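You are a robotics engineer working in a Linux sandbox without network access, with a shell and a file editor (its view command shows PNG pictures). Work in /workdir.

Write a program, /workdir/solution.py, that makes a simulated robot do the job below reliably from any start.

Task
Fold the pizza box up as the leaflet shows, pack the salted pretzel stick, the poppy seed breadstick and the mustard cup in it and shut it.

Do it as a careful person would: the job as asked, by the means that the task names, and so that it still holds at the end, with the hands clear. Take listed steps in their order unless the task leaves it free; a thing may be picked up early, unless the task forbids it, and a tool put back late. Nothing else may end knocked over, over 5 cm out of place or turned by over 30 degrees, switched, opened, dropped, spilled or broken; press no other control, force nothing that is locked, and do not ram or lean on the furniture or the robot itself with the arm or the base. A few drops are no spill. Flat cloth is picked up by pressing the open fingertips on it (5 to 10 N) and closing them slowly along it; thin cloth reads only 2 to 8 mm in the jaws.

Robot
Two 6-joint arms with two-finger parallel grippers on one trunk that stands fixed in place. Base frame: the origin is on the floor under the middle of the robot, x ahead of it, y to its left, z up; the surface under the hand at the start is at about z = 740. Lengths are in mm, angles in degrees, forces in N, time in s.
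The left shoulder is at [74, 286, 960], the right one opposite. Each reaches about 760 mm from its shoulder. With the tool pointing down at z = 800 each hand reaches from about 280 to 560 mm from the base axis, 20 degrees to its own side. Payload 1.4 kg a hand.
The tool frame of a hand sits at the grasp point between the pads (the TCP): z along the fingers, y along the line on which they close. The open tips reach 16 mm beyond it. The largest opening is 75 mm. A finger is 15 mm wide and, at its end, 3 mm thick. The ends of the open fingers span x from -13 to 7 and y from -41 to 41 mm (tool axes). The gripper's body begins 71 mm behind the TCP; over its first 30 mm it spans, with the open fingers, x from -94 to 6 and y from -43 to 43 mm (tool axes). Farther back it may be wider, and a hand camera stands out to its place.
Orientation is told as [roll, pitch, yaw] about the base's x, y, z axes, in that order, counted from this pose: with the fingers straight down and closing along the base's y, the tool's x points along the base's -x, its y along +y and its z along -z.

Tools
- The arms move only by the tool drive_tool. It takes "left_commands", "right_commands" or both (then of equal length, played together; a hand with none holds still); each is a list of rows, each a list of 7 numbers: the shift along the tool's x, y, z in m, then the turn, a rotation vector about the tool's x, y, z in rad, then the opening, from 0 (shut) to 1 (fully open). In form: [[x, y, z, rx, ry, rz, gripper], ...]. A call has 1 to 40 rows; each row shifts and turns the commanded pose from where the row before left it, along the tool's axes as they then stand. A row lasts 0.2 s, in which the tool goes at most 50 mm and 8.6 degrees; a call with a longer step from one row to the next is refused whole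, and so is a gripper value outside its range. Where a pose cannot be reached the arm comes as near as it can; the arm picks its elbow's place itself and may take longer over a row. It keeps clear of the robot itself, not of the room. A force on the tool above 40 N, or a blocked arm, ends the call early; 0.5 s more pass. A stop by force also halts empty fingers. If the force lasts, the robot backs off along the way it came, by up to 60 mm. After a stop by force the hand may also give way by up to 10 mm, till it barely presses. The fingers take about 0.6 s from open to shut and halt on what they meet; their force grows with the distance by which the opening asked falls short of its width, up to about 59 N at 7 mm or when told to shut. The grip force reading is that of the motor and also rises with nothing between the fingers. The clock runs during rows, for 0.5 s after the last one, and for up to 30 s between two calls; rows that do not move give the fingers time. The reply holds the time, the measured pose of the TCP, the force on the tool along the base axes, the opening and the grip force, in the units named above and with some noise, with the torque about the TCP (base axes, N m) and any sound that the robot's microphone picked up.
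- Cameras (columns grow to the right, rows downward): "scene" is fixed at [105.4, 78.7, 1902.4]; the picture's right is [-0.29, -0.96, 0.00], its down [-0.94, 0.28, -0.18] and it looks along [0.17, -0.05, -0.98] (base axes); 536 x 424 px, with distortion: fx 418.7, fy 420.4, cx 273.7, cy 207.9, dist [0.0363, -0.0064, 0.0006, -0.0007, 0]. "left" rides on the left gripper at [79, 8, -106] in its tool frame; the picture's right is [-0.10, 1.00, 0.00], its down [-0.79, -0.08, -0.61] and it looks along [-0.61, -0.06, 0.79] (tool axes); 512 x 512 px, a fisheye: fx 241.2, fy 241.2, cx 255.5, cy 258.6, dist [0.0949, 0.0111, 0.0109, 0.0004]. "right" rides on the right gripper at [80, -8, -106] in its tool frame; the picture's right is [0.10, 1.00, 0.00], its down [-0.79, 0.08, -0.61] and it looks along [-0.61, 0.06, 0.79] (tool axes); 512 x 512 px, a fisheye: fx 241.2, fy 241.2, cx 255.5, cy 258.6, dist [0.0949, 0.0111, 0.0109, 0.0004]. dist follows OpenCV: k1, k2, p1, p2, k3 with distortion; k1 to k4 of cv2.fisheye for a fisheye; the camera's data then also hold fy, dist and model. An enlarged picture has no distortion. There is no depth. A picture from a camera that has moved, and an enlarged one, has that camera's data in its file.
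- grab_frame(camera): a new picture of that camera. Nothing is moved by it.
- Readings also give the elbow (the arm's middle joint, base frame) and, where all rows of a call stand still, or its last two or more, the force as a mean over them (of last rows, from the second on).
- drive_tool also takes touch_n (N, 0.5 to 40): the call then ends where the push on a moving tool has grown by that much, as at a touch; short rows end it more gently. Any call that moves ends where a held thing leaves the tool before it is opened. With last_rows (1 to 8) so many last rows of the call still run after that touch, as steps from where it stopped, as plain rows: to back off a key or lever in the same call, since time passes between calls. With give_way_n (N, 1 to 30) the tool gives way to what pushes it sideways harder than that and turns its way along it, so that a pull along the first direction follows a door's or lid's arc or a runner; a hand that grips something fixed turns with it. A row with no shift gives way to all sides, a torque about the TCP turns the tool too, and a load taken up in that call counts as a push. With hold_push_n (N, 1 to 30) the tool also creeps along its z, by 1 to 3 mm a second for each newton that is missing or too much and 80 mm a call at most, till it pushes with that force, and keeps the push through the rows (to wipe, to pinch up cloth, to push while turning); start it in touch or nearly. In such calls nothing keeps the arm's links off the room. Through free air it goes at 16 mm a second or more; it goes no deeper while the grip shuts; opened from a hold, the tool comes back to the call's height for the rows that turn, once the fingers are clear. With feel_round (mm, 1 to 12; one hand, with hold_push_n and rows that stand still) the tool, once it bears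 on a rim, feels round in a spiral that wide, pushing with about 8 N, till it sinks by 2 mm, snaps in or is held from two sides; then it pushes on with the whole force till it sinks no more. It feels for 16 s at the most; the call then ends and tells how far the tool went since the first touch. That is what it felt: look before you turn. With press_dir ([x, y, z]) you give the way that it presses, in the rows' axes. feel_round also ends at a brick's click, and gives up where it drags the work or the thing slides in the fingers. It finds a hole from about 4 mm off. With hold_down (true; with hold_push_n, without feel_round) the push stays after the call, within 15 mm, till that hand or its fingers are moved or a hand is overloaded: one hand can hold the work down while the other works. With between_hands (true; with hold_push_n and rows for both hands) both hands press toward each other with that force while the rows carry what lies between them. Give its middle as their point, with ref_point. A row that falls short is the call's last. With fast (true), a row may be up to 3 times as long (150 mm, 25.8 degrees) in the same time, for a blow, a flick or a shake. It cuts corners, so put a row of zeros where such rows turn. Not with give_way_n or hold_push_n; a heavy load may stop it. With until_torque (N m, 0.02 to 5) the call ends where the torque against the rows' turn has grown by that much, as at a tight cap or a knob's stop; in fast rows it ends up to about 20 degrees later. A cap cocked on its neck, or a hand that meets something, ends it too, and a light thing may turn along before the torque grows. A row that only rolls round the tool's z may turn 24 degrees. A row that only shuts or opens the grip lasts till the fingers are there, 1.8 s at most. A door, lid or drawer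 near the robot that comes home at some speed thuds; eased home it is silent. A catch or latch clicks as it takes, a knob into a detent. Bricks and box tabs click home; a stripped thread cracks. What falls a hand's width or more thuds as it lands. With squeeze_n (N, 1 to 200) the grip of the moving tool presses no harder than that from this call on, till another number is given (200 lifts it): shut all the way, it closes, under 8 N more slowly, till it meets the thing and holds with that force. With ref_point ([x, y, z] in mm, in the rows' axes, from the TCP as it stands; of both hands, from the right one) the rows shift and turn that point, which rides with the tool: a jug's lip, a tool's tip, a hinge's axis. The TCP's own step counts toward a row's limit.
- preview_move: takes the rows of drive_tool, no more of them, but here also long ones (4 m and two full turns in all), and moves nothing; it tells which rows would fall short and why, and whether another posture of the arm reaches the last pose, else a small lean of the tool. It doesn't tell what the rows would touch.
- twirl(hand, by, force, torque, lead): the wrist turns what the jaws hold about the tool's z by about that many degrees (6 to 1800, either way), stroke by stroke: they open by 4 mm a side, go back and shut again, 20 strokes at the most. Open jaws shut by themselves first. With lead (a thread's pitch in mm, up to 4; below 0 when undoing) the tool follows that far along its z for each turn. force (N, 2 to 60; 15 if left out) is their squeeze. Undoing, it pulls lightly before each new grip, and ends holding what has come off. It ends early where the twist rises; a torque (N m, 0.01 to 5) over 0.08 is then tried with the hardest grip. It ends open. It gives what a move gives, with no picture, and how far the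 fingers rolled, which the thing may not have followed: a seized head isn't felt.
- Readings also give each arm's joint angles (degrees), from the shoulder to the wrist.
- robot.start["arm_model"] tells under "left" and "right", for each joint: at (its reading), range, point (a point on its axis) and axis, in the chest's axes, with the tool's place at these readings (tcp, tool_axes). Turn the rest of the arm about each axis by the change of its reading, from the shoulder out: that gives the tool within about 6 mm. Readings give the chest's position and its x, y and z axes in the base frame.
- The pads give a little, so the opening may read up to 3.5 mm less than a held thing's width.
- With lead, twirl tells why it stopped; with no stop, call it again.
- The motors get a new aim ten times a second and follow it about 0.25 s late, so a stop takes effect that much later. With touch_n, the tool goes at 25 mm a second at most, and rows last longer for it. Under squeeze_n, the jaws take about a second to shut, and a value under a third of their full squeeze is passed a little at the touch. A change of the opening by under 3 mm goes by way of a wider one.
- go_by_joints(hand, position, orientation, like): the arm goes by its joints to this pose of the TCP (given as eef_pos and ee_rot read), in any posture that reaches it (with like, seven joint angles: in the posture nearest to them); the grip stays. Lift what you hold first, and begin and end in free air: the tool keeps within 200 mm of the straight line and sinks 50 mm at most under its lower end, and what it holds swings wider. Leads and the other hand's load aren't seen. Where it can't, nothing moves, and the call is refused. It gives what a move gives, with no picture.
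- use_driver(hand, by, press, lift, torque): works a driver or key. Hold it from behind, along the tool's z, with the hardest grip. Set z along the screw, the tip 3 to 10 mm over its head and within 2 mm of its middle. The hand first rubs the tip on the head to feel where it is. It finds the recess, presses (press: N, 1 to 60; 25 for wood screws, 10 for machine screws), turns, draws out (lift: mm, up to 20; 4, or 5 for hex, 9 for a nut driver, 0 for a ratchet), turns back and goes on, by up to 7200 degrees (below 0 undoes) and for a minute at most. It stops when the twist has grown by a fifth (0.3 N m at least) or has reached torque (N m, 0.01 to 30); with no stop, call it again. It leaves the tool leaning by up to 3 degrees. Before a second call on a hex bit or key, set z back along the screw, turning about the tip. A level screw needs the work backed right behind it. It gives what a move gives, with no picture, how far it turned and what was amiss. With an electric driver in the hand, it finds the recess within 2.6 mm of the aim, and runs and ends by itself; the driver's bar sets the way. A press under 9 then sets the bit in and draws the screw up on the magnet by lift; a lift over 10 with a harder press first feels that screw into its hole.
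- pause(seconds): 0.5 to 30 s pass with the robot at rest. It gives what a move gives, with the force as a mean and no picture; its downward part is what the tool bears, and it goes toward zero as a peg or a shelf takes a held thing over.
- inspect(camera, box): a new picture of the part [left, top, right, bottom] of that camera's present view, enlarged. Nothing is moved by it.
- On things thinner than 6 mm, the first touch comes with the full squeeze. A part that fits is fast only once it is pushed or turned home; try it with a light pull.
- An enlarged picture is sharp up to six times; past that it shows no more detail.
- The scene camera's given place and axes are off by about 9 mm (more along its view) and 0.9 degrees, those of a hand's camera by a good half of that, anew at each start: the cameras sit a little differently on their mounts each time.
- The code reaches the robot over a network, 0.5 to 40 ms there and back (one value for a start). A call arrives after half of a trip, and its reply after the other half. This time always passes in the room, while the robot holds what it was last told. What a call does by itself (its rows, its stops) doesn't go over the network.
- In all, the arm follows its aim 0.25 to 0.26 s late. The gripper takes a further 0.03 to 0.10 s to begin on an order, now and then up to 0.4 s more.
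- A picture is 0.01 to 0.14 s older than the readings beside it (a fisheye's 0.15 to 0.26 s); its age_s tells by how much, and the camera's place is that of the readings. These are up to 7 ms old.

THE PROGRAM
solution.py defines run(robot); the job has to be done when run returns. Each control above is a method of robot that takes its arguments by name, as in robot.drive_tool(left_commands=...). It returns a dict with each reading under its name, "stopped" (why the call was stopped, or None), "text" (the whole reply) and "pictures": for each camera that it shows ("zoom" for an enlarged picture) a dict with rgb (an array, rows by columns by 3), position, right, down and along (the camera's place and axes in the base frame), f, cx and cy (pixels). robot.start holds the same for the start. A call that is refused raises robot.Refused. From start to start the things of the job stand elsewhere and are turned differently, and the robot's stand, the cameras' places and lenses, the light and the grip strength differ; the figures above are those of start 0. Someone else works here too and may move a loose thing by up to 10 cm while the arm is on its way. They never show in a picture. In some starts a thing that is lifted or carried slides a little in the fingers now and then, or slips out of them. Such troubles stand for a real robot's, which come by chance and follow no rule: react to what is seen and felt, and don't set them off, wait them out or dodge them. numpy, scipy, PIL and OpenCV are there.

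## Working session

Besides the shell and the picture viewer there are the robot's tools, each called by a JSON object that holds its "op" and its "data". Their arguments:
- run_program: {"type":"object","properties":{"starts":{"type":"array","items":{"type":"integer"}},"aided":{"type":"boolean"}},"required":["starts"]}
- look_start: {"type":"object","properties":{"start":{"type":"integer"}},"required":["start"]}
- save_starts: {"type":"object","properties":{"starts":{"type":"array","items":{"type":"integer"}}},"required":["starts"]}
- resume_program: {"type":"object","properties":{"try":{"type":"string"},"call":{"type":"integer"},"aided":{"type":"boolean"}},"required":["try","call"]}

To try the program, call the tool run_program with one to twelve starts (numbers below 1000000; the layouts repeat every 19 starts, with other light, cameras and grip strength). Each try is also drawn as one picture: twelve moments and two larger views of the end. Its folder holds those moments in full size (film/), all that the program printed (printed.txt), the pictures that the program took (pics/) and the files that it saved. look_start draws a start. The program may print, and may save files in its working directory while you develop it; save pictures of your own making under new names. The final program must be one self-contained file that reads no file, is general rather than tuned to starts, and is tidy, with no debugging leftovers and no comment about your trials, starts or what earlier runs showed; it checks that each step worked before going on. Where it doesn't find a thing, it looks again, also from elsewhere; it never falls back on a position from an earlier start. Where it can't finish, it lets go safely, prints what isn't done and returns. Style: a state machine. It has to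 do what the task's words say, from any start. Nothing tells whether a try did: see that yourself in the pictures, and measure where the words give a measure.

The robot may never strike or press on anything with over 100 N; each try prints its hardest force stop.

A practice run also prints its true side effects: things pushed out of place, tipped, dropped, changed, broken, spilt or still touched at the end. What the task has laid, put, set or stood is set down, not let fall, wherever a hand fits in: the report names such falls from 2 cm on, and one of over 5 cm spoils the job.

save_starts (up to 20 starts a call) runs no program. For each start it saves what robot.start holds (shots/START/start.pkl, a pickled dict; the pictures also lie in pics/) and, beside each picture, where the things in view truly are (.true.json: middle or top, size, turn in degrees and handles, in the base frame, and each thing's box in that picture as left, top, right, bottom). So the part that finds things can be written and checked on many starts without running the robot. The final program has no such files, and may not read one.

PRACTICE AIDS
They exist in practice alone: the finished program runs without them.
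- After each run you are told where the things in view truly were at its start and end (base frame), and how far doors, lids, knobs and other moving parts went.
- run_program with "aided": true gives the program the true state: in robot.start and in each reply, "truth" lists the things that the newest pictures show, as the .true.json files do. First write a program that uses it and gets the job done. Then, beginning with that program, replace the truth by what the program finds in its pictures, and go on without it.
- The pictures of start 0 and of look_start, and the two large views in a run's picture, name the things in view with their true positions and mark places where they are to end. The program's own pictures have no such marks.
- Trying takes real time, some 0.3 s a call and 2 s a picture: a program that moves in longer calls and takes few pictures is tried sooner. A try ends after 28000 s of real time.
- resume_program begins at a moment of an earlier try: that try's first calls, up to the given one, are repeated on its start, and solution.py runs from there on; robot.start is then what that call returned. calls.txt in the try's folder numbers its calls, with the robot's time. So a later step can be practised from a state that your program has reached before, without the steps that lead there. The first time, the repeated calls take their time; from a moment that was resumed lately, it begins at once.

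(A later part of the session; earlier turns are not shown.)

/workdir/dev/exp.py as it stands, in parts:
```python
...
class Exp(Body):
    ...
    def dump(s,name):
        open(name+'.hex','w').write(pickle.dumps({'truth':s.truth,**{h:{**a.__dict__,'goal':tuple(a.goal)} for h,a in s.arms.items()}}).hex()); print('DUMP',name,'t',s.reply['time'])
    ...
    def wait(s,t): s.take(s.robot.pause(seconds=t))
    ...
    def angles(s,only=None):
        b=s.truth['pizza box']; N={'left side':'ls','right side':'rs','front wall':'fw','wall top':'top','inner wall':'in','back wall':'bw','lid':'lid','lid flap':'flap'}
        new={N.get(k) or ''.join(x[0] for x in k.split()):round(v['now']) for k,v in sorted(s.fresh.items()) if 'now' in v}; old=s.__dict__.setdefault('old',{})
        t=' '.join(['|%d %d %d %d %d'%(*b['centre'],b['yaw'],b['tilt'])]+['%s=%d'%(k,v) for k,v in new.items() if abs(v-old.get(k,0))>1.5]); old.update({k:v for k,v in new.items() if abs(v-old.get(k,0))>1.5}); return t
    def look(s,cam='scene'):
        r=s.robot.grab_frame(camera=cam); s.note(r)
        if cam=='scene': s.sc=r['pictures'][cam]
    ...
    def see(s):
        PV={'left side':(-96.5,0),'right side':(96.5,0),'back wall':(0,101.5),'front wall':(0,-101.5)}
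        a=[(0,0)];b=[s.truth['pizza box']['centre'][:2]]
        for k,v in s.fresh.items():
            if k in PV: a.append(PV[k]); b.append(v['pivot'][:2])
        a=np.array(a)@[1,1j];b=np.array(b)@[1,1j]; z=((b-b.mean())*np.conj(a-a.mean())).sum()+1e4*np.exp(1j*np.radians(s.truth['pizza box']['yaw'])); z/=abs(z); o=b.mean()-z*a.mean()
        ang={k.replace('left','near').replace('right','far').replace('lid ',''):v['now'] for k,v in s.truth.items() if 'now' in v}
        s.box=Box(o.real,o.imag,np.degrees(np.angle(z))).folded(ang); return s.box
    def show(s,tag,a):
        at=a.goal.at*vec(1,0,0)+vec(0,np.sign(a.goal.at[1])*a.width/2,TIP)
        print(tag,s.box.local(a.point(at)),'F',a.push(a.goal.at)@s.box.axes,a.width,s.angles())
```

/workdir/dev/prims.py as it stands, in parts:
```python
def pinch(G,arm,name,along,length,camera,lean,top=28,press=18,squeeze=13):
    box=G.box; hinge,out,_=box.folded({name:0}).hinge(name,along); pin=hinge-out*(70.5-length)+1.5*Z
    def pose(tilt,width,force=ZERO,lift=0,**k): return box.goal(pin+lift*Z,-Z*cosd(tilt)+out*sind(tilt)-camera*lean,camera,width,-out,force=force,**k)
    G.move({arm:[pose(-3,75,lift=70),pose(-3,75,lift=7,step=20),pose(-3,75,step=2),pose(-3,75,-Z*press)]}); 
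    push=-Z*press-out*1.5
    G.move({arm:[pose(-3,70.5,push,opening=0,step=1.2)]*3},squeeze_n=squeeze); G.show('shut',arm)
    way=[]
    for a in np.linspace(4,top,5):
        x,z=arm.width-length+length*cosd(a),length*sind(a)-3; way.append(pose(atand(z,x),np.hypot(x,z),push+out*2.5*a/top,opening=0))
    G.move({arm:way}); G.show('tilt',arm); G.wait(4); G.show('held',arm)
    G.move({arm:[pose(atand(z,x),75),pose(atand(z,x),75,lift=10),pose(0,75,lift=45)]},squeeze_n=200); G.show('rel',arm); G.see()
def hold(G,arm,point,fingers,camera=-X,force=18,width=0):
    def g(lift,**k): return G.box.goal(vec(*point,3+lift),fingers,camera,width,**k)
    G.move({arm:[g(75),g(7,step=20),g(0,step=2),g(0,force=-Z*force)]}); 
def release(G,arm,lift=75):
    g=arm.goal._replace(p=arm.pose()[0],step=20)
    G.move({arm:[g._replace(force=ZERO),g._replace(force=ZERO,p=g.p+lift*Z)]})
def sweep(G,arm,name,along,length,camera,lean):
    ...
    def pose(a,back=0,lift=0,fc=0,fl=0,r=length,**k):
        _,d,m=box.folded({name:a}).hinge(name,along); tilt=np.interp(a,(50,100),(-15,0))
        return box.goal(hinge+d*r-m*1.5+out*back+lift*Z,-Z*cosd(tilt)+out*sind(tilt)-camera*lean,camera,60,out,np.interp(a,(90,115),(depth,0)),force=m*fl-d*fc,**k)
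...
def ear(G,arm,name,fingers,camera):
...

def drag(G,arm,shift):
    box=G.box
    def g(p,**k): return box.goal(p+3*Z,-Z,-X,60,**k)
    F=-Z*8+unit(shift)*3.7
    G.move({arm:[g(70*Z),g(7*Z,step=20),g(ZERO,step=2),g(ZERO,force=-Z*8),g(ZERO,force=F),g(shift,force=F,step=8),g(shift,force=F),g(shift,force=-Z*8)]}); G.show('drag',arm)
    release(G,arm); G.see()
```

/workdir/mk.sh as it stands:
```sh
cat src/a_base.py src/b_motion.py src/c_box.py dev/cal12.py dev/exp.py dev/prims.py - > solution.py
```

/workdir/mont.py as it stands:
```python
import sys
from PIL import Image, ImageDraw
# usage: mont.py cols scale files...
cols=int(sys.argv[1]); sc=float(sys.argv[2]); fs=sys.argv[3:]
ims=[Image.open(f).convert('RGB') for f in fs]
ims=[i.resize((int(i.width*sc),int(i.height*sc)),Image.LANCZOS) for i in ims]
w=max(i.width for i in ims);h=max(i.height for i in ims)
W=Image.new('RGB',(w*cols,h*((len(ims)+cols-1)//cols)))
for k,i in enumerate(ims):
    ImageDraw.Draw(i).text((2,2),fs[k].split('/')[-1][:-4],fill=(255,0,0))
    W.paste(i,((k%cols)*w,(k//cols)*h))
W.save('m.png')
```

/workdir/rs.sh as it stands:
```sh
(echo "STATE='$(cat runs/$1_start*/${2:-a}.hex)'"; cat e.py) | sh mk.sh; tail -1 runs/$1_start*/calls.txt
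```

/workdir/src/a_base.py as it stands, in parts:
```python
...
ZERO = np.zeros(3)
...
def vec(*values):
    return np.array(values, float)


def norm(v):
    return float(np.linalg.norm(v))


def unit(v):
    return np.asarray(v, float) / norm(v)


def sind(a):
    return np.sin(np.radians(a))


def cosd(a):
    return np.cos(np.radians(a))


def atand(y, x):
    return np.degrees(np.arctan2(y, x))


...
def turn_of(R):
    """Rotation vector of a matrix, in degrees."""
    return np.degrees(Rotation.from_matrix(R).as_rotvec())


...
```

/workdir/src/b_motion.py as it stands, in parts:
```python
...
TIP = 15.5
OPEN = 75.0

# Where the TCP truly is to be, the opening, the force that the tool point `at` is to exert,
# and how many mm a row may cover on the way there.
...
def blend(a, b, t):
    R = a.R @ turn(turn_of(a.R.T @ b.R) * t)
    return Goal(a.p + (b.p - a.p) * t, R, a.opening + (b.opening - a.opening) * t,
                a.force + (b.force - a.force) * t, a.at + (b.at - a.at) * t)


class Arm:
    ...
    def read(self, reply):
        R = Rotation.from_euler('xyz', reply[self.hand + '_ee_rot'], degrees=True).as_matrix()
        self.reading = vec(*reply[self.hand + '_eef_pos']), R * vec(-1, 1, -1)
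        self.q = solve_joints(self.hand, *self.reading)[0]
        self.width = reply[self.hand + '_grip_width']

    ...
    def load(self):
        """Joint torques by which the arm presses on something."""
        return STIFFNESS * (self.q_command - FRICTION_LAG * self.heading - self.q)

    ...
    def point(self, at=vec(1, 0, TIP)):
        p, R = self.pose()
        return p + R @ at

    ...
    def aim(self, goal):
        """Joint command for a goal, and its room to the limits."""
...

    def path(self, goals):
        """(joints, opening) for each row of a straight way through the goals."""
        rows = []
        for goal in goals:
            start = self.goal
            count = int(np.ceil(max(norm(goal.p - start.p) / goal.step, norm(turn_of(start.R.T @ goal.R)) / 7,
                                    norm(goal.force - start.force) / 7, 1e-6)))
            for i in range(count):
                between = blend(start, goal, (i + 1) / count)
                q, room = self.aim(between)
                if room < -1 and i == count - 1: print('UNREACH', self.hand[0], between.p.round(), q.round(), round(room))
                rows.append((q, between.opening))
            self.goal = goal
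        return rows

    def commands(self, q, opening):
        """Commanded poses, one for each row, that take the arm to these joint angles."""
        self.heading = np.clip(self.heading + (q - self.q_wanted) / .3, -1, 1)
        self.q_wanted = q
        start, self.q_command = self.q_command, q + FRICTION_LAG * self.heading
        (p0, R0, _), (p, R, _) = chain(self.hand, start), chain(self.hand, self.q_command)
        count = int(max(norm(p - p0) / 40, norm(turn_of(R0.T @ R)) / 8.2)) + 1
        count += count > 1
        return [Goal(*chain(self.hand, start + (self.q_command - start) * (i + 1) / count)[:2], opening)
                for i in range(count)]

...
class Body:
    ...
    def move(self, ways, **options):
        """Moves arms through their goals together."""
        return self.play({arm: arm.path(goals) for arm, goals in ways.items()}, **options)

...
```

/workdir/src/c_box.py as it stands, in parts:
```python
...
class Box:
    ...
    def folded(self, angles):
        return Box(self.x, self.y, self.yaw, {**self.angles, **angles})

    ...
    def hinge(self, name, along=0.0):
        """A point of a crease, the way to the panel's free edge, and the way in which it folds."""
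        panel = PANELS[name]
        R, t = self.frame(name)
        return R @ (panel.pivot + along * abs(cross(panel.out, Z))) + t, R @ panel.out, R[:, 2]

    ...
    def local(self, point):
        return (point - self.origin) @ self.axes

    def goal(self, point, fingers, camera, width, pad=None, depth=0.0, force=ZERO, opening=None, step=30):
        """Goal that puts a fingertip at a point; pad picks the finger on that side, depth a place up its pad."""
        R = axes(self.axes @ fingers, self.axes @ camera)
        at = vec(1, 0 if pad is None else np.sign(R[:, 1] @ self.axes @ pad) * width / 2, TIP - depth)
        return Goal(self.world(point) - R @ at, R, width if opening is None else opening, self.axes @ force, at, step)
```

```bash
cd /workdir && python - <<'E'
s=open('dev/prims.py').read()
a=s.index("def pinch"); b=s.index("def hold")
s=s[:a]+'''def pinch(G,arm,name,along,length,camera,lean,top=32,press=14,squeeze=11):
    box=G.box; hinge,out,_=box.folded({name:0}).hinge(name,along); edge=hinge+out*length-1.5*Z; pin=edge-out*75+3*Z
    def fingers(tilt): return -Z*cosd(tilt)+out*sind(tilt)-camera*lean
    def outer(back,lift,**k): return box.goal(edge+out*back+lift*Z,fingers(-5),camera,75,out,**k)
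    def pose(tilt,width,force=ZERO,lift=0,**k): return box.goal(pin+lift*Z,fingers(tilt),camera,width,-out,force=force,**k)
    push=-Z*press-out*5
    G.move({arm:[outer(6,60),outer(6,8,step=20),outer(6,0,step=2.7,force=-Z*1.5),outer(0,0,step=3,force=-Z*1.5-out*5),outer(0,0,force=-Z*1.5-out*5),pose(-2.5,75,push)]}); G.show('press',arm)
    G.move({arm:[pose(-2.5,73,push,opening=0)]*3},squeeze_n=squeeze); G.show('shut',arm)
    way=[]; pin=edge-out*(arm.width+2)+3*Z
    for a in np.linspace(4,top,5):
        x,z=arm.width-length+length*cosd(a),length*sind(a)-3; way.append(pose(atand(z,x),np.hypot(x,z),push+out*4*a/top,opening=0))
    G.move({arm:way}); G.show('tilt',arm); G.wait(2)
    G.move({arm:[pose(atand(z,x),75),pose(atand(z,x),75,lift=10),pose(0,75,lift=45)]},squeeze_n=200); G.show('rel',arm); G.see()
'''+s[b:]
open('dev/prims.py','w').write(s+'''
def drag(G,arm,shift):
    box=G.box
    def g(p,**k): return box.goal(p+3*Z,-Z,-X,60,**k)
    F=-Z*8+unit(shift)*3.7
    G.move({arm:[g(70*Z),g(7*Z,step=20),g(ZERO,step=2),g(ZERO,force=-Z*8),g(ZERO,force=F),g(shift,force=F,step=8),g(shift,force=F),g(shift,force=-Z*8)]}); G.show('drag',arm)
    release(G,arm); G.see()
''')
E
cat > e.py <<'E'
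def run(robot):
    G=Exp(robot); R=G.R; L=G.L
    drag(G,R,vec(-50,10,0)); G.look('right')
    hold(G,L,(0,70),vec(.15,-.5,-1))
    pinch(G,R,'near side',-50,51.5,-Y,.25)
    sweep(G,R,'near side',-50,51.5,-Y,.25); G.look('right')
    pinch(G,R,'far side',-50,51.5,-Y,.3)
    sweep(G,R,'far side',-50,51.5,-Y,.4)
    G.dump('a')
    ear(G,R,'far front ear',vec(.1,.2,-1),-Y)
    ear(G,R,'near front ear',vec(0,.2,-1),-Y)
    G.look(); G.dump('b')
E
sed -i 's/tilt=np.interp(a,(50,100),(-15,0))/tilt=np.interp(a,(50,100),(-7,0))/' dev/prims.py
sh mk.sh < e.py
```

```text
(no output)
```

{"op": "run_program", "data": {"starts": [12], "aided": true}}

```text
start 12: the program crashed; ended at 8 s after 6 calls; force stops 0; side effects: none; picture: runs/036_start12/film.png
truly, at the start (base frame, mm): pizza box middle [417.0, -61.0, 741.0], turned 6.0 degrees; salted pretzel stick middle [316.0, -386.0, 766.0], turned 55.0 degrees; pizza box inside top [417.0, -59.0, 743.0], turned 6.0 degrees; poppy seed breadstick middle [372.0, -429.0, 766.0], turned 50.0 degrees; mustard cup middle [230.0, 421.0, 755.0], turned 170.0 degrees; pizza box left front ear middle [309.0, -200.0, 741.0], turned to -0.0 degrees (shut 90.0, open 0.0); pizza box inner wall middle [436.0, -245.0, 741.0], turned to 0.0 degrees (shut 90.0, open 0.0); pizza box wall top middle [433.0, -217.0, 741.0], turned to -0.0 degrees (shut 90.0, open 0.0); pizza box front wall middle [430.0, -188.0, 741.0], turned to -0.0 degrees (shut 90.0, open 0.0); white serving board middle [344.0, -408.0, 746.0], turned -37.0 degrees; pizza box lid flap middle [381.0, 304.0, 741.0], turned to 0.0 degrees (shut 90.0, open 0.0); pizza box left side middle [296.0, -73.0, 741.0], turned to 0.0 degrees (shut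 90.0, open 0.0); pizza box left lid wing middle [281.0, 179.0, 741.0], turned to 0.0 degrees (shut 90.0, open 0.0); pizza box right front ear middle [551.0, -176.0, 741.0], turned to -0.0 degrees (shut 90.0, open 0.0); pizza box lid middle [393.0, 187.0, 741.0], turned to 0.0 degrees (shut 90.0, open 0.0); pizza box left back ear middle [283.0, 53.0, 741.0], turned to 0.0 degrees (shut 90.0, open 0.0)
truly, at the end (base frame, mm): pizza box middle [384.0, -60.0, 741.0], turned 4.0 degrees; salted pretzel stick middle [316.0, -386.0, 766.0], turned 55.0 degrees; pizza box inside top [384.0, -58.0, 743.0], turned 4.0 degrees; poppy seed breadstick middle [372.0, -429.0, 766.0], turned 50.0 degrees; mustard cup middle [230.0, 421.0, 755.0], turned 170.0 degrees; pizza box left side middle [262.0, -68.0, 742.0], turned to 0.1 degrees (shut 90.0, open 0.0); pizza box back wall middle [375.0, 67.0, 742.0], turned to 0.0 degrees (shut 90.0, open 0.0); pizza box front wall middle [393.0, -187.0, 742.0], turned to 0.0 degrees (shut 90.0, open 0.0); pizza box right side middle [506.0, -52.0, 742.0], turned to 0.1 degrees (shut 90.0, open 0.0); pizza box left back ear middle [254.0, 58.0, 742.0], turned to 0.0 degrees (shut 90.0, open 0.0); pizza box wall top middle [395.0, -216.0, 742.0], turned to 0.0 degrees (shut 90.0, open 0.0); pizza box left front ear middle [271.0, -195.0, 742.0], turned to 0.0 degrees (shut 90.0, open 0.0); pizza box right back ear middle [497.0, 75.0, 742.0], turned to 0.1 degrees (shut 90.0, open 0.0); pizza box inner wall middle [397.0, -244.0, 742.0], turned to -0.0 degrees (shut 90.0, open 0.0); pizza box right front ear middle [515.0, -179.0, 742.0], turned to 0.0 degrees (shut 90.0, open 0.0); pizza box lid middle [367.0, 189.0, 742.0], turned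 to -0.0 degrees (shut 90.0, open 0.0)
truly, parts that move: pizza box left front ear turns from 90 (shut) to 0 (open) degrees: -0 at the start, -0 to -0 on the way, 0 at the end; pizza box inner wall turns from 90 (shut) to 0 (open) degrees: 0 at the start, 0 to 0 on the way, -0 at the end; pizza box wall top turns from 90 (shut) to 0 (open) degrees: -0 at the start, -0 to -0 on the way, 0 at the end; pizza box front wall turns from 90 (shut) to 0 (open) degrees: -0 at the start, -0 to -0 on the way, 0 at the end; pizza box lid flap turns from 90 (shut) to 0 (open) degrees: 0 at the start, 0 to 0 on the way, 0 at the end; pizza box left side turns from 90 (shut) to 0 (open) degrees: 0 at the start, 0 to 0.1 on the way, 0.1 at the end; pizza box left lid wing turns from 90 (shut) to 0 (open) degrees: 0 at the start, 0 to 0 on the way, 0 at the end; pizza box right front ear turns from 90 (shut) to 0 (open) degrees: -0 at the start, -0 to -0 on the way, 0 at the end
drag [-48.2  11.4   3.3] F [-0.1 -0.1 -8.4] 59.9 |384 -60 741 4 0
Traceback (most recent call last):
  File "solution.py", line 483, in run
    hold(G,L,(0,70),vec(.15,-.5,-1))
    ~~~~^^^^^^^^^^^^^^^^^^^^^^^^^^^^
  File "solution.py", line 444, in hold
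    G.move({arm:[g(75),g(7,step=20),g(0,step=2),g(0,force=-Z*force)]});
    ~~~~~~^^^^^^^^^^^^^^^^^^^^^^^^^^^^^^^^^^^^^^^^^^^^^^^^^^^^^^^^^^^^
  File "solution.py", line 267, in move
    return self.play({arm: arm.path(goals) for arm, goals in ways.items()}, **options)
           ~~~~~~~~~^^^^^^^^^^^^^^^^^^^^^^^^^^^^^^^^^^^^^^^^^^^^^^^^^^^^^^^^^^^^^^^^^^
  File "solution.py", line 283, in play
    self.take(self.robot.drive_tool(**self.cleared(batch), **options))
                                      ~~~~~~~~~~~~^^^^^^^
  File "solution.py", line 308, in cleared
    raise Upset(text)
<run_path>.Upset: left hand would fall short: row 14 (row 14: the arm would meet the other arm; short by 4.0 mm and 0.0 degrees; another posture of the arm reaches the last pose)
```

```bash
cd /workdir && python - <<'E'
s=open('src/b_motion.py').read()
a=s.index("    def path(self, goals):"); b=s.index("    def commands(")
s=s[:a]+'''    def path(self, goals):
        """(joints, opening) for each row of a way through the goals: straight, or by the joints in free air."""
        rows = []
        for goal in goals:
            start = self.goal
            (first, _), (last, room) = self.aim(start), self.aim(goal)
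            if room < -1: print('UNREACH', self.hand[0], goal.p.round(), last.round(), round(room))
            count = int(np.ceil(max(norm(goal.p - start.p) / goal.step, norm(turn_of(start.R.T @ goal.R)) / 7,
                                    norm(goal.force - start.force) / 7, 1e-6,
                                    abs(last - first).max() / 8 * (goal.step == FREE))))
            for t in np.arange(1, count + 1) / count:
                between = blend(start, goal, t)
                rows.append((first + (last - first) * t if goal.step == FREE else self.aim(between)[0], between.opening))
            self.goal = goal
        return rows

'''+s[b:]
s=s.replace("OPEN = 75.0\n","OPEN = 75.0\nFREE = 34                                          # mm per row in free air\n")
open('src/b_motion.py','w').write(s)
E
cat > e.py <<'E'
def run(robot):
    G=Exp(robot); R=G.R; L=G.L
    drag(G,R,vec(-50,10,0)); G.look('right')
    G.move({R:[G.box.goal(vec(-110,-50,70),-Z,-Y,75,step=FREE)]})
    hold(G,L,(0,70),vec(.15,-.5,-1))
    pinch(G,R,'near side',-50,51.5,-Y,.25)
    sweep(G,R,'near side',-50,51.5,-Y,.25); G.look('right')
    pinch(G,R,'far side',-50,51.5,-Y,.3)
    sweep(G,R,'far side',-50,51.5,-Y,.4)
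    G.dump('a')
    ear(G,R,'far front ear',vec(.1,.2,-1),-Y)
    ear(G,R,'near front ear',vec(0,.2,-1),-Y)
    G.look(); G.dump('b')
E
sh mk.sh < e.py
```

```text
(no output)
```

{"op": "run_program", "data": {"starts": [12], "aided": true}}

```text
start 12: the program ran to its end; ended at 103 s after 57 calls; force stops 0; side effects: snack box is still touched; picture: runs/037_start12/film.png
truly, at the start (base frame, mm): pizza box middle [417.0, -61.0, 741.0], turned 6.0 degrees; salted pretzel stick middle [316.0, -386.0, 766.0], turned 55.0 degrees; pizza box inside top [417.0, -59.0, 743.0], turned 6.0 degrees; poppy seed breadstick middle [372.0, -429.0, 766.0], turned 50.0 degrees; mustard cup middle [230.0, 421.0, 755.0], turned 170.0 degrees; pizza box left front ear middle [309.0, -200.0, 741.0], turned to -0.0 degrees (shut 90.0, open 0.0); pizza box inner wall middle [436.0, -245.0, 741.0], turned to 0.0 degrees (shut 90.0, open 0.0); pizza box wall top middle [433.0, -217.0, 741.0], turned to -0.0 degrees (shut 90.0, open 0.0); pizza box front wall middle [430.0, -188.0, 741.0], turned to -0.0 degrees (shut 90.0, open 0.0); white serving board middle [344.0, -408.0, 746.0], turned -37.0 degrees; pizza box lid flap middle [381.0, 304.0, 741.0], turned to 0.0 degrees (shut 90.0, open 0.0); pizza box left side middle [296.0, -73.0, 741.0], turned to 0.0 degrees (shut 90.0, open 0.0); pizza box left lid wing middle [281.0, 179.0, 741.0], turned to 0.0 degrees (shut 90.0, open 0.0); pizza box right front ear middle [551.0, -176.0, 741.0], turned to -0.0 degrees (shut 90.0, open 0.0); pizza box lid middle [393.0, 187.0, 741.0], turned to 0.0 degrees (shut 90.0, open 0.0); pizza box left back ear middle [283.0, 53.0, 741.0], turned to 0.0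 degrees (shut 90.0, open 0.0)
truly, at the end (base frame, mm): pizza box middle [382.0, -59.0, 741.0], turned 3.0 degrees; salted pretzel stick middle [316.0, -386.0, 766.0], turned 55.0 degrees; pizza box inside top [382.0, -57.0, 743.0], turned 3.0 degrees; poppy seed breadstick middle [372.0, -429.0, 766.0], turned 50.0 degrees; mustard cup middle [230.0, 421.0, 755.0], turned 170.0 degrees; pizza box back wall middle [374.0, 68.0, 741.0], turned to 0.1 degrees (shut 90.0, open 0.0); pizza box left front ear middle [268.0, -193.0, 742.0], turned to -0.0 degrees (shut 90.0, open 0.0); pizza box left back ear middle [252.0, 60.0, 742.0], turned to 0.1 degrees (shut 90.0, open 0.0); pizza box right back ear middle [496.0, 75.0, 742.0], turned to 0.1 degrees (shut 90.0, open 0.0); pizza box left side middle [260.0, -66.0, 741.0], turned to 0.0 degrees (shut 90.0, open 0.0); pizza box right side middle [504.0, -51.0, 742.0], turned to 0.0 degrees (shut 90.0, open 0.0); pizza box front wall middle [389.0, -186.0, 742.0], turned to 0.0 degrees (shut 90.0, open 0.0); pizza box wall top middle [391.0, -215.0, 742.0], turned to -0.0 degrees (shut 90.0, open 0.0); pizza box lid middle [367.0, 190.0, 741.0], turned to -0.0 degrees (shut 90.0, open 0.0); pizza box inner wall middle [393.0, -243.0, 742.0], turned to -0.0 degrees (shut 90.0, open 0.0); pizza box left lid wing middle [254.0, 187.0, 742.0], turned to 0.0 degrees (shut 90.0, open 0.0)
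truly, parts that move: pizza box left front ear turns from 90 (shut) to 0 (open) degrees: -0 at the start, -0 to -0 on the way, -0 at the end; pizza box inner wall turns from 90 (shut) to 0 (open) degrees: 0 at the start, 0 to 0 on the way, -0 at the end; pizza box wall top turns from 90 (shut) to 0 (open) degrees: -0 at the start, -0 to -0 on the way, -0 at the end; pizza box front wall turns from 90 (shut) to 0 (open) degrees: -0 at the start, -0 to -0 on the way, 0 at the end; pizza box lid flap turns from 90 (shut) to 0 (open) degrees: 0 at the start, 0 to 0 on the way, 0 at the end; pizza box left side turns from 90 (shut) to 0 (open) degrees: 0 at the start, 0 to 0.1 on the way, 0 at the end; pizza box left lid wing turns from 90 (shut) to 0 (open) degrees: 0 at the start, 0 to 0 on the way, 0 at the end; pizza box right front ear turns from 90 (shut) to 0 (open) degrees: -0 at the start, -0 to -0 on the way, -0 at the end
drag [-48.8  11.2   3.3] F [-0.1 -0.1 -8.2] 59.9 |382 -59 741 4 0
press [-73.8 -52.5   3.2] F [  4.8   0.5 -14. ] 73.0 |383 -59 741 4 0
shut [-74.3 -52.7   3.1] F [  5.1   0.4 -14.5] 71.8 |383 -59 741 4 0
tilt [-73.8 -52.3   4.3] F [  0.4   0.6 -13.8] 53.6 |383 -59 741 4 0
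rel [-74.3 -50.   48.8] F [ 0.4  0.1 -1. ] 74.7 |383 -59 741 4 0
hook [-122.6  -40.6    8.8] F [ 0.6  0.2 -2.2] 59.9 |383 -59 741 4 0
up [-93.5 -46.6  56.4] F [ 0.1 -0.2  0. ] 59.9 |383 -59 741 4 0
over [-43.3 -46.6  30.2] F [ 0.   0.1 -0.6] 59.9 |383 -59 741 4 0
rel [-114.   -50.9   92.8] F [-0.   0.4 -1.5] 59.9 |383 -59 741 4 0
press [ 73.  -49.1   4.9] F [ -5.   -0.5 -14.2] 73.0 |382 -59 741 3 0
shut [ 73.3 -49.1   5. ] F [ -5.1  -0.4 -14.3] 72.4 |382 -59 741 3 0
tilt [ 75.2 -49.1   5.9] F [  0.8  -0.6 -16.2] 24.9 |382 -59 741 3 0
rel [ 72.2 -49.2  47.5] F [ 0.2 -0.1  0. ] 75.0 |382 -59 741 3 0
hook [146.3 -48.3   2.1] F [-2.7 -0.3 -0.2] 60.6 |382 -59 741 3 0
up [ 92.9 -51.8  52.4] F [ 0.4  0.2 -0.9] 60.2 |382 -59 741 3 0
over [ 28.7 -59.5  12. ] F [ 0.   0.2 -0.6] 60.2 |382 -59 741 3 0
rel [115.4 -51.7  92.6] F [ 0.2  0.3 -0.7] 60.2 |382 -59 741 3 0
DUMP a t 75.7
over [128.9 -70.2  32.3] F [ 0.3 -0.1 -0.6] 0.0 |382 -59 741 3 0
rel [ 130.9 -116.8   81.1] F [ 0.2 -0.1 -0.4] 0.0 |382 -59 741 3 0
over [-129.4  -71.7   34.3] F [ 0.1  0.1 -1.2] 0.0 |382 -59 741 3 0
rel [-129.3 -117.2   80.7] F [ 0.   0.1 -1. ] 0.0 |382 -59 741 3 0
DUMP b t 103.0
```

```bash
cd /workdir && cat > e.py <<'E'
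def run(robot):
    G=Exp(robot); R=G.R; L=G.L
    old=G.show
    def show(tag,a):
        old(tag,a); s=np.sign(a.goal.at[1]); print('   other',G.box.local(a.point(vec(1,-s*a.width/2,TIP))),G.reply['right_grasp_force'],a.load())
        if tag in('press','shut','tilt'): robot.inspect(camera='right',box=[165,190,345,340])
    G.show=show
    G.move({R:[G.box.goal(vec(-110,-50,70),-Z,-Y,75,step=FREE)]})
    hold(G,L,(0,70),vec(.15,-.5,-1))
    pinch(G,R,'near side',-50,51.5,-Y,.25)
    pinch(G,R,'near side',-50,51.5,-Y,.25,squeeze=14)
E
sh mk.sh < e.py
```

```text
(no output)
```

{"op": "run_program", "data": {"starts": [12], "aided": true}}

```text
start 12: the program ran to its end; ended at 33 s after 28 calls; force stops 0; side effects: snack box is still touched; picture: runs/038_start12/film.png
truly, at the start (base frame, mm): pizza box middle [417.0, -61.0, 741.0], turned 6.0 degrees; salted pretzel stick middle [316.0, -386.0, 766.0], turned 55.0 degrees; pizza box inside top [417.0, -59.0, 743.0], turned 6.0 degrees; poppy seed breadstick middle [372.0, -429.0, 766.0], turned 50.0 degrees; mustard cup middle [230.0, 421.0, 755.0], turned 170.0 degrees; pizza box left front ear middle [309.0, -200.0, 741.0], turned to -0.0 degrees (shut 90.0, open 0.0); pizza box inner wall middle [436.0, -245.0, 741.0], turned to 0.0 degrees (shut 90.0, open 0.0); pizza box wall top middle [433.0, -217.0, 741.0], turned to -0.0 degrees (shut 90.0, open 0.0); pizza box front wall middle [430.0, -188.0, 741.0], turned to -0.0 degrees (shut 90.0, open 0.0); white serving board middle [344.0, -408.0, 746.0], turned -37.0 degrees; pizza box lid flap middle [381.0, 304.0, 741.0], turned to 0.0 degrees (shut 90.0, open 0.0); pizza box left side middle [296.0, -73.0, 741.0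], turned to 0.0 degrees (shut 90.0, open 0.0); pizza box left lid wing middle [281.0, 179.0, 741.0], turned to 0.0 degrees (shut 90.0, open 0.0); pizza box right front ear middle [551.0, -176.0, 741.0], turned to -0.0 degrees (shut 90.0, open 0.0); pizza box lid middle [393.0, 187.0, 741.0], turned to 0.0 degrees (shut 90.0, open 0.0); pizza box left back ear middle [283.0, 53.0, 741.0], turned to 0.0 degrees (shut 90.0, open 0.0)
truly, at the end (base frame, mm): pizza box middle [420.0, -60.0, 741.0], turned 7.0 degrees; salted pretzel stick middle [316.0, -386.0, 766.0], turned 55.0 degrees; pizza box inside top [420.0, -58.0, 743.0], turned 7.0 degrees; poppy seed breadstick middle [372.0, -429.0, 766.0], turned 50.0 degrees; mustard cup middle [230.0, 421.0, 755.0], turned 170.0 degrees; pizza box back wall middle [405.0, 67.0, 741.0], turned to 0.1 degrees (shut 90.0, open 0.0); pizza box left side middle [299.0, -74.0, 742.0], turned to 0.1 degrees (shut 90.0, open 0.0); pizza box left front ear middle [314.0, -201.0, 742.0], turned to 0.1 degrees (shut 90.0, open 0.0); pizza box left back ear middle [284.0, 52.0, 742.0], turned to 0.3 degrees (shut 90.0, open 0.0); pizza box right back ear middle [526.0, 81.0, 742.0], turned to 0.1 degrees (shut 90.0, open 0.0); pizza box right side middle [542.0, -45.0, 742.0], turned to 0.2 degrees (shut 90.0, open 0.0); pizza box front wall middle [436.0, -186.0, 742.0], turned to 0.1 degrees (shut 90.0, open 0.0); pizza box wall top middle [439.0, -215.0, 742.0], turned to -0.0 degrees (shut 90.0, open 0.0); pizza box lid middle [391.0, 188.0, 742.0], turned to -0.1 degrees (shut 90.0, open 0.0); pizza box inner wall middle [442.0, -243.0, 742.0], turned to -0.0 degrees (shut 90.0, open 0.0); pizza box left lid wing middle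 [279.0, 178.0, 742.0], turned to 0.0 degrees (shut 90.0, open 0.0)
truly, parts that move: pizza box left front ear turns from 90 (shut) to 0 (open) degrees: -0 at the start, -0 to 0.1 on the way, 0.1 at the end; pizza box inner wall turns from 90 (shut) to 0 (open) degrees: 0 at the start, 0 to 0 on the way, -0 at the end; pizza box wall top turns from 90 (shut) to 0 (open) degrees: -0 at the start, -0 to -0 on the way, -0 at the end; pizza box front wall turns from 90 (shut) to 0 (open) degrees: -0 at the start, -0 to 0.1 on the way, 0.1 at the end; pizza box lid flap turns from 90 (shut) to 0 (open) degrees: 0 at the start, 0 to 0 on the way, 0 at the end; pizza box left side turns from 90 (shut) to 0 (open) degrees: 0 at the start, 0 to 0.1 on the way, 0.1 at the end; pizza box left lid wing turns from 90 (shut) to 0 (open) degrees: 0 at the start, 0 to 0 on the way, 0 at the end; pizza box right front ear turns from 90 (shut) to 0 (open) degrees: -0 at the start, -0 to -0 on the way, -0 at the end
press [-70.5 -51.7   4.1] F [  4.9   0.6 -14.3] 75.0 |418 -61 741 6 0
   other [-145.4  -50.4    1.3] 0.1 [ 0.1  3.6  1.9 -0.5 -0.2  0.1]
shut [-72.9 -52.3   3.4] F [  4.9   0.6 -14.1] 72.2 |418 -61 741 6 0
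   other [-145.   -51.     1.1] 9.8 [ 0.1  3.7  1.6 -0.5 -0.2  0.1]
tilt [-72.9 -51.6   4.5] F [  0.2   0.6 -13.7] 48.6 |418 -61 741 6 0
   other [-118.9  -51.8   20.3] 0.2 [ 0.5  3.8  2.6 -0.7 -0.1  0.1]
rel [-74.1 -50.1  47.9] F [ 0.1  0.  -0.3] 74.7 |418 -61 741 6 0
   other [-148.8  -50.1   47.8] 0.0 [-0.2 -0.   0.1 -0.   0.   0. ]
press [-69.6 -52.1   4.5] F [  4.5   0.6 -13.7] 74.7 |420 -60 741 7 0
   other [-144.2  -50.6    1. ] 0.5 [ 0.1  3.8  1.4 -0.4 -0.2  0.1]
shut [-74.6 -52.1   3.3] F [  4.8   0.5 -13.9] 69.0 |420 -60 741 7 0
   other [-143.5  -51.     0.9] 9.1 [ 0.1  3.7  1.4 -0.5 -0.2  0.1]
tilt [-76.3 -51.2   4.5] F [ -0.3   0.7 -12.4] 30.8 |420 -60 741 7 0
   other [-105.5  -51.4   14.2] 0.0 [ 0.5  3.7  2.5 -0.5 -0.   0.1]
rel [-77.  -50.5  48.4] F [ 0.1  0.2 -0.4] 74.9 |420 -60 741 7 0
   other [-151.9  -50.8   48.7] 0.1 [ 0.3  0.   0.2 -0.1 -0.  -0.1]
```

```bash
cd /workdir && ls runs/038_start12/pics/*.png; python mont.py 2 0.9 $(ls runs/038_start12/pics/*zoom*.png | sed -n '1,2p;4,5p')
```

```text
runs/038_start12/pics/000_left.png
runs/038_start12/pics/000_right.png
runs/038_start12/pics/000_scene.png
runs/038_start12/pics/008_zoom.png
runs/038_start12/pics/011_zoom.png
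runs/038_start12/pics/015_zoom.png
runs/038_start12/pics/022_zoom.png
runs/038_start12/pics/025_zoom.png
runs/038_start12/pics/028_zoom.png
```

View /workdir/m.png

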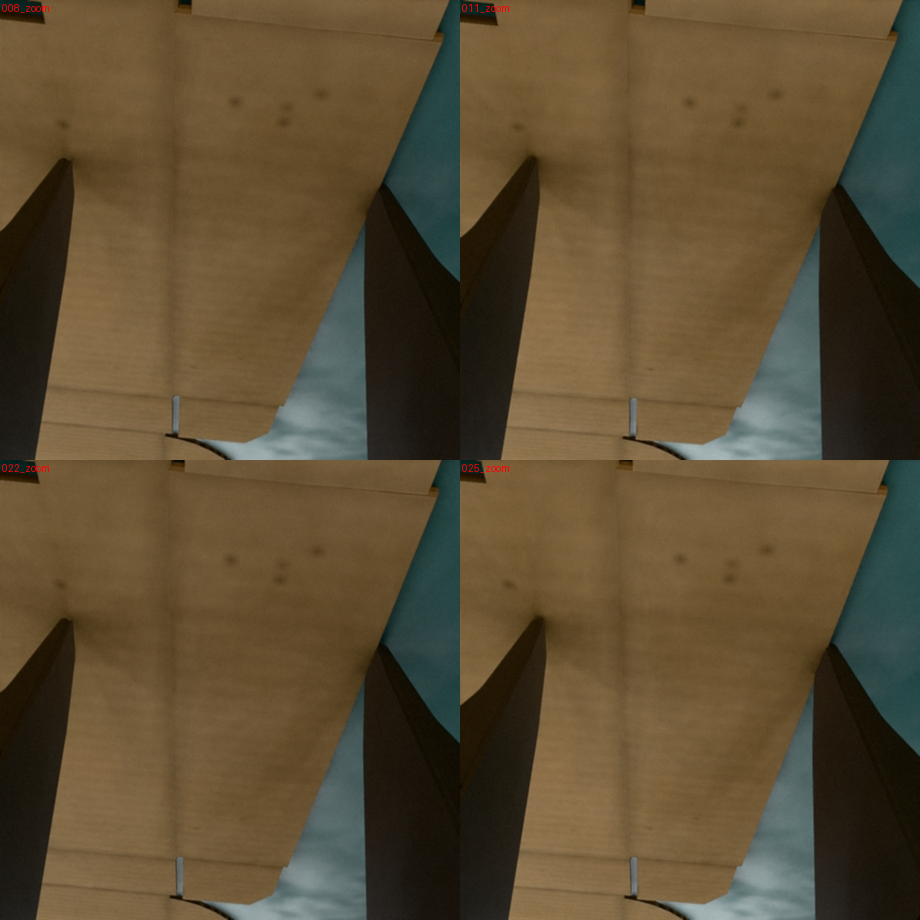

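```bash
cd /workdir && cat > e_pinch.py <<'E'
def trial(G,arm,name,along,length,camera,lean,t0,ff,squeeze,press=17,top=10,slide=True):
    box=G.box; hinge,out,_=box.folded({name:0}).hinge(name,along); edge=hinge+out*length-1.5*Z; pin=edge-out*76+3*Z
    def fingers(tilt): return -Z*cosd(tilt)+out*sind(tilt)-camera*lean
    def outer(back,lift,**k): return box.goal(edge+out*back+lift*Z,fingers(t0),camera,75,out,**k)
    def pose(tilt,width,force=ZERO,lift=0,**k): return box.goal(pin+lift*Z,fingers(tilt),camera,width,-out,force=force,**k)
    def st():
        s=np.sign(arm.goal.at[1]); i,o=[box.local(arm.point(vec(1,k*s*arm.width/2,TIP))) for k in (1,-1)]
        return '[%.1f %.1f|%.1f %.1f w%.0f g%.0f a%.1f]'%(i@out,i[2],o@out,o[2],arm.width,G.reply['right_grasp_force'],G.truth[name.replace('near','left').replace('far','right')]['now'])
    push=-Z*press-out*ff
    G.move({arm:[outer(6,25),outer(6,8,step=20),outer(6,0,step=2.7,force=-Z*1.5),outer(0,0,step=3,force=-Z*2-out*4),outer(0,0,force=-Z*2-out*4),pose(t0,75,push)]})
    G.move({arm:[pose(t0,73,push,opening=0)]*3},squeeze_n=squeeze); t=st()
    way=[]; pin=edge-out*(arm.width+2)+3*Z
    for a in np.linspace(4,top,2):
        x,z=arm.width-length+length*cosd(a),length*sind(a)-3; way.append(pose(atand(z,x),np.hypot(x,z),push,opening=0))
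    G.move({arm:way}); t+=st()
    G.move({arm:[pose(0,75,-Z*5),pose(0,75),pose(0,75,lift=10),pose(0,75,lift=25)]}); G.see()
    print(name[0],lean,t0,ff,squeeze,t,'rest %.0f'%G.box.angles[name],round(G.box.x))
def run(robot):
    G=Exp(robot); R=G.R; L=G.L
    drag(G,R,vec(-45,10,0)); G.look('right')
    G.move({R:[G.box.goal(vec(-110,-50,70),-Z,-Y,75,step=FREE)]})
    hold(G,L,(0,70),vec(.15,-.5,-1)); G.dump('a')
    for lean,t0,ff,sq in [(.25,-2.5,5,13),(.25,-3.5,5,13),(.25,-5,5,13),(.25,-7,5,13),(.25,-5,5,10),(.25,-5,2,13),(.25,-5,7,13),(.1,-5,5,13)]:
        for name in ('near side','far side'):
            trial(G,R,name,-50,51.5,-Y,lean,t0,ff,sq)
E
sh mk.sh < e_pinch.py
```

```text
(no output)
```

{"op": "run_program", "data": {"starts": [12], "aided": true}}

```text
start 12: the program ran to its end; ended at 157 s after 137 calls; force stops 0; side effects: snack box is still touched; picture: runs/039_start12/film.png
truly, at the start (base frame, mm): pizza box middle [417.0, -61.0, 741.0], turned 6.0 degrees; salted pretzel stick middle [316.0, -386.0, 766.0], turned 55.0 degrees; pizza box inside top [417.0, -59.0, 743.0], turned 6.0 degrees; poppy seed breadstick middle [372.0, -429.0, 766.0], turned 50.0 degrees; mustard cup middle [230.0, 421.0, 755.0], turned 170.0 degrees; pizza box left front ear middle [309.0, -200.0, 741.0], turned to -0.0 degrees (shut 90.0, open 0.0); pizza box inner wall middle [436.0, -245.0, 741.0], turned to 0.0 degrees (shut 90.0, open 0.0); pizza box wall top middle [433.0, -217.0, 741.0], turned to -0.0 degrees (shut 90.0, open 0.0); pizza box front wall middle [430.0, -188.0, 741.0], turned to -0.0 degrees (shut 90.0, open 0.0); white serving board middle [344.0, -408.0, 746.0], turned -37.0 degrees; pizza box lid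 flap middle [381.0, 304.0, 741.0], turned to 0.0 degrees (shut 90.0, open 0.0); pizza box left side middle [296.0, -73.0, 741.0], turned to 0.0 degrees (shut 90.0, open 0.0); pizza box left lid wing middle [281.0, 179.0, 741.0], turned to 0.0 degrees (shut 90.0, open 0.0); pizza box right front ear middle [551.0, -176.0, 741.0], turned to -0.0 degrees (shut 90.0, open 0.0); pizza box lid middle [393.0, 187.0, 741.0], turned to 0.0 degrees (shut 90.0, open 0.0); pizza box left back ear middle [283.0, 53.0, 741.0], turned to 0.0 degrees (shut 90.0, open 0.0)
truly, at the end (base frame, mm): pizza box middle [387.0, -57.0, 741.0], turned 4.0 degrees; salted pretzel stick middle [316.0, -386.0, 766.0], turned 55.0 degrees; pizza box inside top [387.0, -56.0, 743.0], turned 4.0 degrees; poppy seed breadstick middle [372.0, -429.0, 766.0], turned 50.0 degrees; mustard cup middle [230.0, 421.0, 755.0], turned 170.0 degrees; pizza box back wall middle [377.0, 69.0, 741.0], turned to 0.1 degrees (shut 90.0, open 0.0); pizza box right side middle [509.0, -48.0, 742.0], turned to 0.4 degrees (shut 90.0, open 0.0); pizza box right front ear middle [518.0, -175.0, 742.0], turned to 0.2 degrees (shut 90.0, open 0.0); pizza box left back ear middle [255.0, 60.0, 742.0], turned to 0.1 degrees (shut 90.0, open 0.0); pizza box right back ear middle [499.0, 78.0, 742.0], turned to 0.1 degrees (shut 90.0, open 0.0); pizza box left side middle [265.0, -67.0, 742.0], turned to 0.2 degrees (shut 90.0, open 0.0); pizza box front wall middle [396.0, -184.0, 742.0], turned to 0.1 degrees (shut 90.0, open 0.0); pizza box wall top middle [399.0, -213.0, 742.0], turned to -0.0 degrees (shut 90.0, open 0.0); pizza box lid middle [368.0, 191.0, 742.0], turned to -0.1 degrees (shut 90.0, open 0.0);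 pizza box inner wall middle [401.0, -241.0, 742.0], turned to -0.0 degrees (shut 90.0, open 0.0); leaflet middle [674.0, 10.0, 873.0], turned -86.0 degrees
truly, parts that move: pizza box left front ear turns from 90 (shut) to 0 (open) degrees: -0 at the start, -0 to 0.1 on the way, 0.1 at the end; pizza box inner wall turns from 90 (shut) to 0 (open) degrees: 0 at the start, 0 to 0 on the way, -0 at the end; pizza box wall top turns from 90 (shut) to 0 (open) degrees: -0 at the start, -0 to -0 on the way, -0 at the end; pizza box front wall turns from 90 (shut) to 0 (open) degrees: -0 at the start, -0 to 0.1 on the way, 0.1 at the end; pizza box lid flap turns from 90 (shut) to 0 (open) degrees: 0 at the start, 0 to 0 on the way, 0 at the end; pizza box left side turns from 90 (shut) to 0 (open) degrees: 0 at the start, 0 to 9.8 on the way, 0.2 at the end; pizza box left lid wing turns from 90 (shut) to 0 (open) degrees: 0 at the start, 0 to 0 on the way, 0 at the end; pizza box right front ear turns from 90 (shut) to 0 (open) degrees: -0 at the start, -0 to 0.2 on the way, 0.2 at the end
drag [-43.8  10.8   3.3] F [-0.  -0.  -8.4] 60.0 |386 -59 741 4 0
DUMP a t 16.9
n 0.25 -2.5 5 13 [74.5 3.1|146.4 0.8 w72 g11 a0.1][74.5 3.3|146.1 8.7 w72 g9 a8.9] rest 0 386
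f 0.25 -2.5 5 13 [73.1 5.2|146.7 2.8 w74 g9 a0.1][73.1 5.2|145.6 11.5 w73 g12 a10.1] rest 0 386
n 0.25 -3.5 5 13 [77.8 3.5|146.7 1.1 w69 g10 a0.1][78.0 3.5|145.9 9.5 w68 g13 a9.5] rest 0 386
f 0.25 -3.5 5 13 [77.9 4.7|146.7 2.3 w69 g9 a0.1][78.4 4.9|145.9 11.2 w68 g12 a9.9] rest 0 386
n 0.25 -5 5 13 [84.7 4.1|146.4 1.4 w62 g8 a0.1][86.2 3.5|145.4 9.4 w60 g12 a9.2] rest 0 387
f 0.25 -5 5 13 [85.6 5.3|146.9 2.5 w61 g6 a0.1][87.0 5.4|146.2 11.7 w60 g11 a10.0] rest 0 386
n 0.25 -7 5 13 [94.2 3.8|146.5 1.3 w52 g8 a0.0][95.6 3.5|145.6 9.3 w50 g12 a9.2] rest 0 387
f 0.25 -7 5 13 [91.1 7.0|146.8 2.9 w56 g0 a0.0][97.6 5.6|146.5 11.4 w49 g12 a9.5] rest 0 386
n 0.25 -5 5 10 [82.4 3.9|146.3 1.4 w64 g6 a0.1][83.1 3.2|145.5 9.5 w63 g9 a9.7] rest 0 387
f 0.25 -5 5 10 [86.1 5.4|147.0 2.6 w61 g6 a0.1][87.4 5.6|146.1 11.8 w59 g8 a9.8] rest 0 386
n 0.25 -5 2 13 [82.5 4.1|145.9 1.5 w64 g6 a0.0][83.0 3.7|144.8 9.6 w62 g8 a9.4] rest 0 387
f 0.25 -5 2 13 [88.4 4.9|148.2 2.4 w60 g9 a0.1][88.7 5.5|146.9 11.7 w58 g10 a9.8] rest 0 387
n 0.25 -5 7 13 [82.3 3.4|149.7 1.1 w68 g7 a0.3][83.3 3.1|146.5 9.3 w64 g12 a9.8] rest 0 387
f 0.25 -5 7 13 [87.7 4.9|147.2 2.4 w60 g9 a0.1][89.1 5.5|146.8 11.5 w58 g10 a9.6] rest 0 387
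n 0.1 -5 5 13 [83.5 2.9|146.8 0.6 w63 g9 a0.2][84.1 2.5|145.9 8.4 w62 g11 a9.3] rest 0 387
f 0.1 -5 5 13 [87.7 5.0|147.5 2.5 w60 g7 a0.2][88.4 4.7|146.1 11.0 w58 g14 a10.3] rest 0 387
```

```bash
cd /workdir && python - <<'E'
s=open('dev/prims.py').read()
a=s.index("def pinch"); b=s.index("def hold")
s=s[:a]+'''def pinch(G,arm,name,along,length,camera,lean,top=34,press=17,squeeze=14,split=0):
    box=G.box; hinge,out,_=box.folded({name:0}).hinge(name,along); edge=hinge+out*length-1.5*Z; pin=edge-out*76+3*Z
    def fingers(tilt): return -Z*cosd(tilt)+out*sind(tilt)-camera*lean
    def outer(back,lift,**k): return box.goal(edge+out*back+lift*Z,fingers(-4),camera,75,out,**k)
    def pose(tilt,width,force=ZERO,lift=0,**k): return box.goal(pin+lift*Z,fingers(tilt),camera,width,-out,force=force,**k)
    push=-Z*press-out*5.5
    G.move({arm:[outer(6,60,step=FREE),outer(6,8,step=20),outer(6,0,step=2.7,force=-Z*1.5),outer(0,0,step=3,force=-Z*2-out*4),outer(0,0,force=-Z*2-out*4),pose(-3.5,75,push)]})
    G.move({arm:[pose(-3.5,73,push,opening=0)]*4},squeeze_n=squeeze); G.show('shut',arm)
    way=[]; pin=edge-out*(arm.width+2)+3*Z
    for a in np.linspace(4,top,8):
        x,z=arm.width-length+length*cosd(a),length*sind(a)-3; way.append(pose(atand(z,x),np.hypot(x,z),push,opening=0))
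    for w in ([[w] for w in way] if split else [way]): G.move({arm:w}); G.show('tilt %.0f'%G.reply[arm.hand+'_grasp_force'],arm)
    G.wait(2)
    G.move({arm:[pose(atand(z,x),75),pose(atand(z,x),75,lift=10),pose(0,75,lift=45)]}); G.show('rel',arm); G.see()
'''+s[b:]
open('dev/prims.py','w').write(s)
E
cat > e.py <<'E'
def run(robot):
    G=Exp(robot,STATE); R=G.R; L=G.L
    pinch(G,R,'near side',-50,51.5,-Y,.25,split=1)
    sweep(G,R,'near side',-50,51.5,-Y,.25); G.look('right')
    pinch(G,R,'far side',-50,51.5,-Y,.3)
    sweep(G,R,'far side',-50,51.5,-Y,.4)
    G.dump('a')
    ear(G,R,'far front ear',vec(.1,.2,-1),-Y)
    ear(G,R,'near front ear',vec(0,.2,-1),-Y)
    G.look(); G.dump('b')
E
sh rs.sh 039; grep -n "16.9 s" runs/039_start12/calls.txt
```

```text
137 156.6 s drive_tool
9:9 16.9 s drive_tool
```

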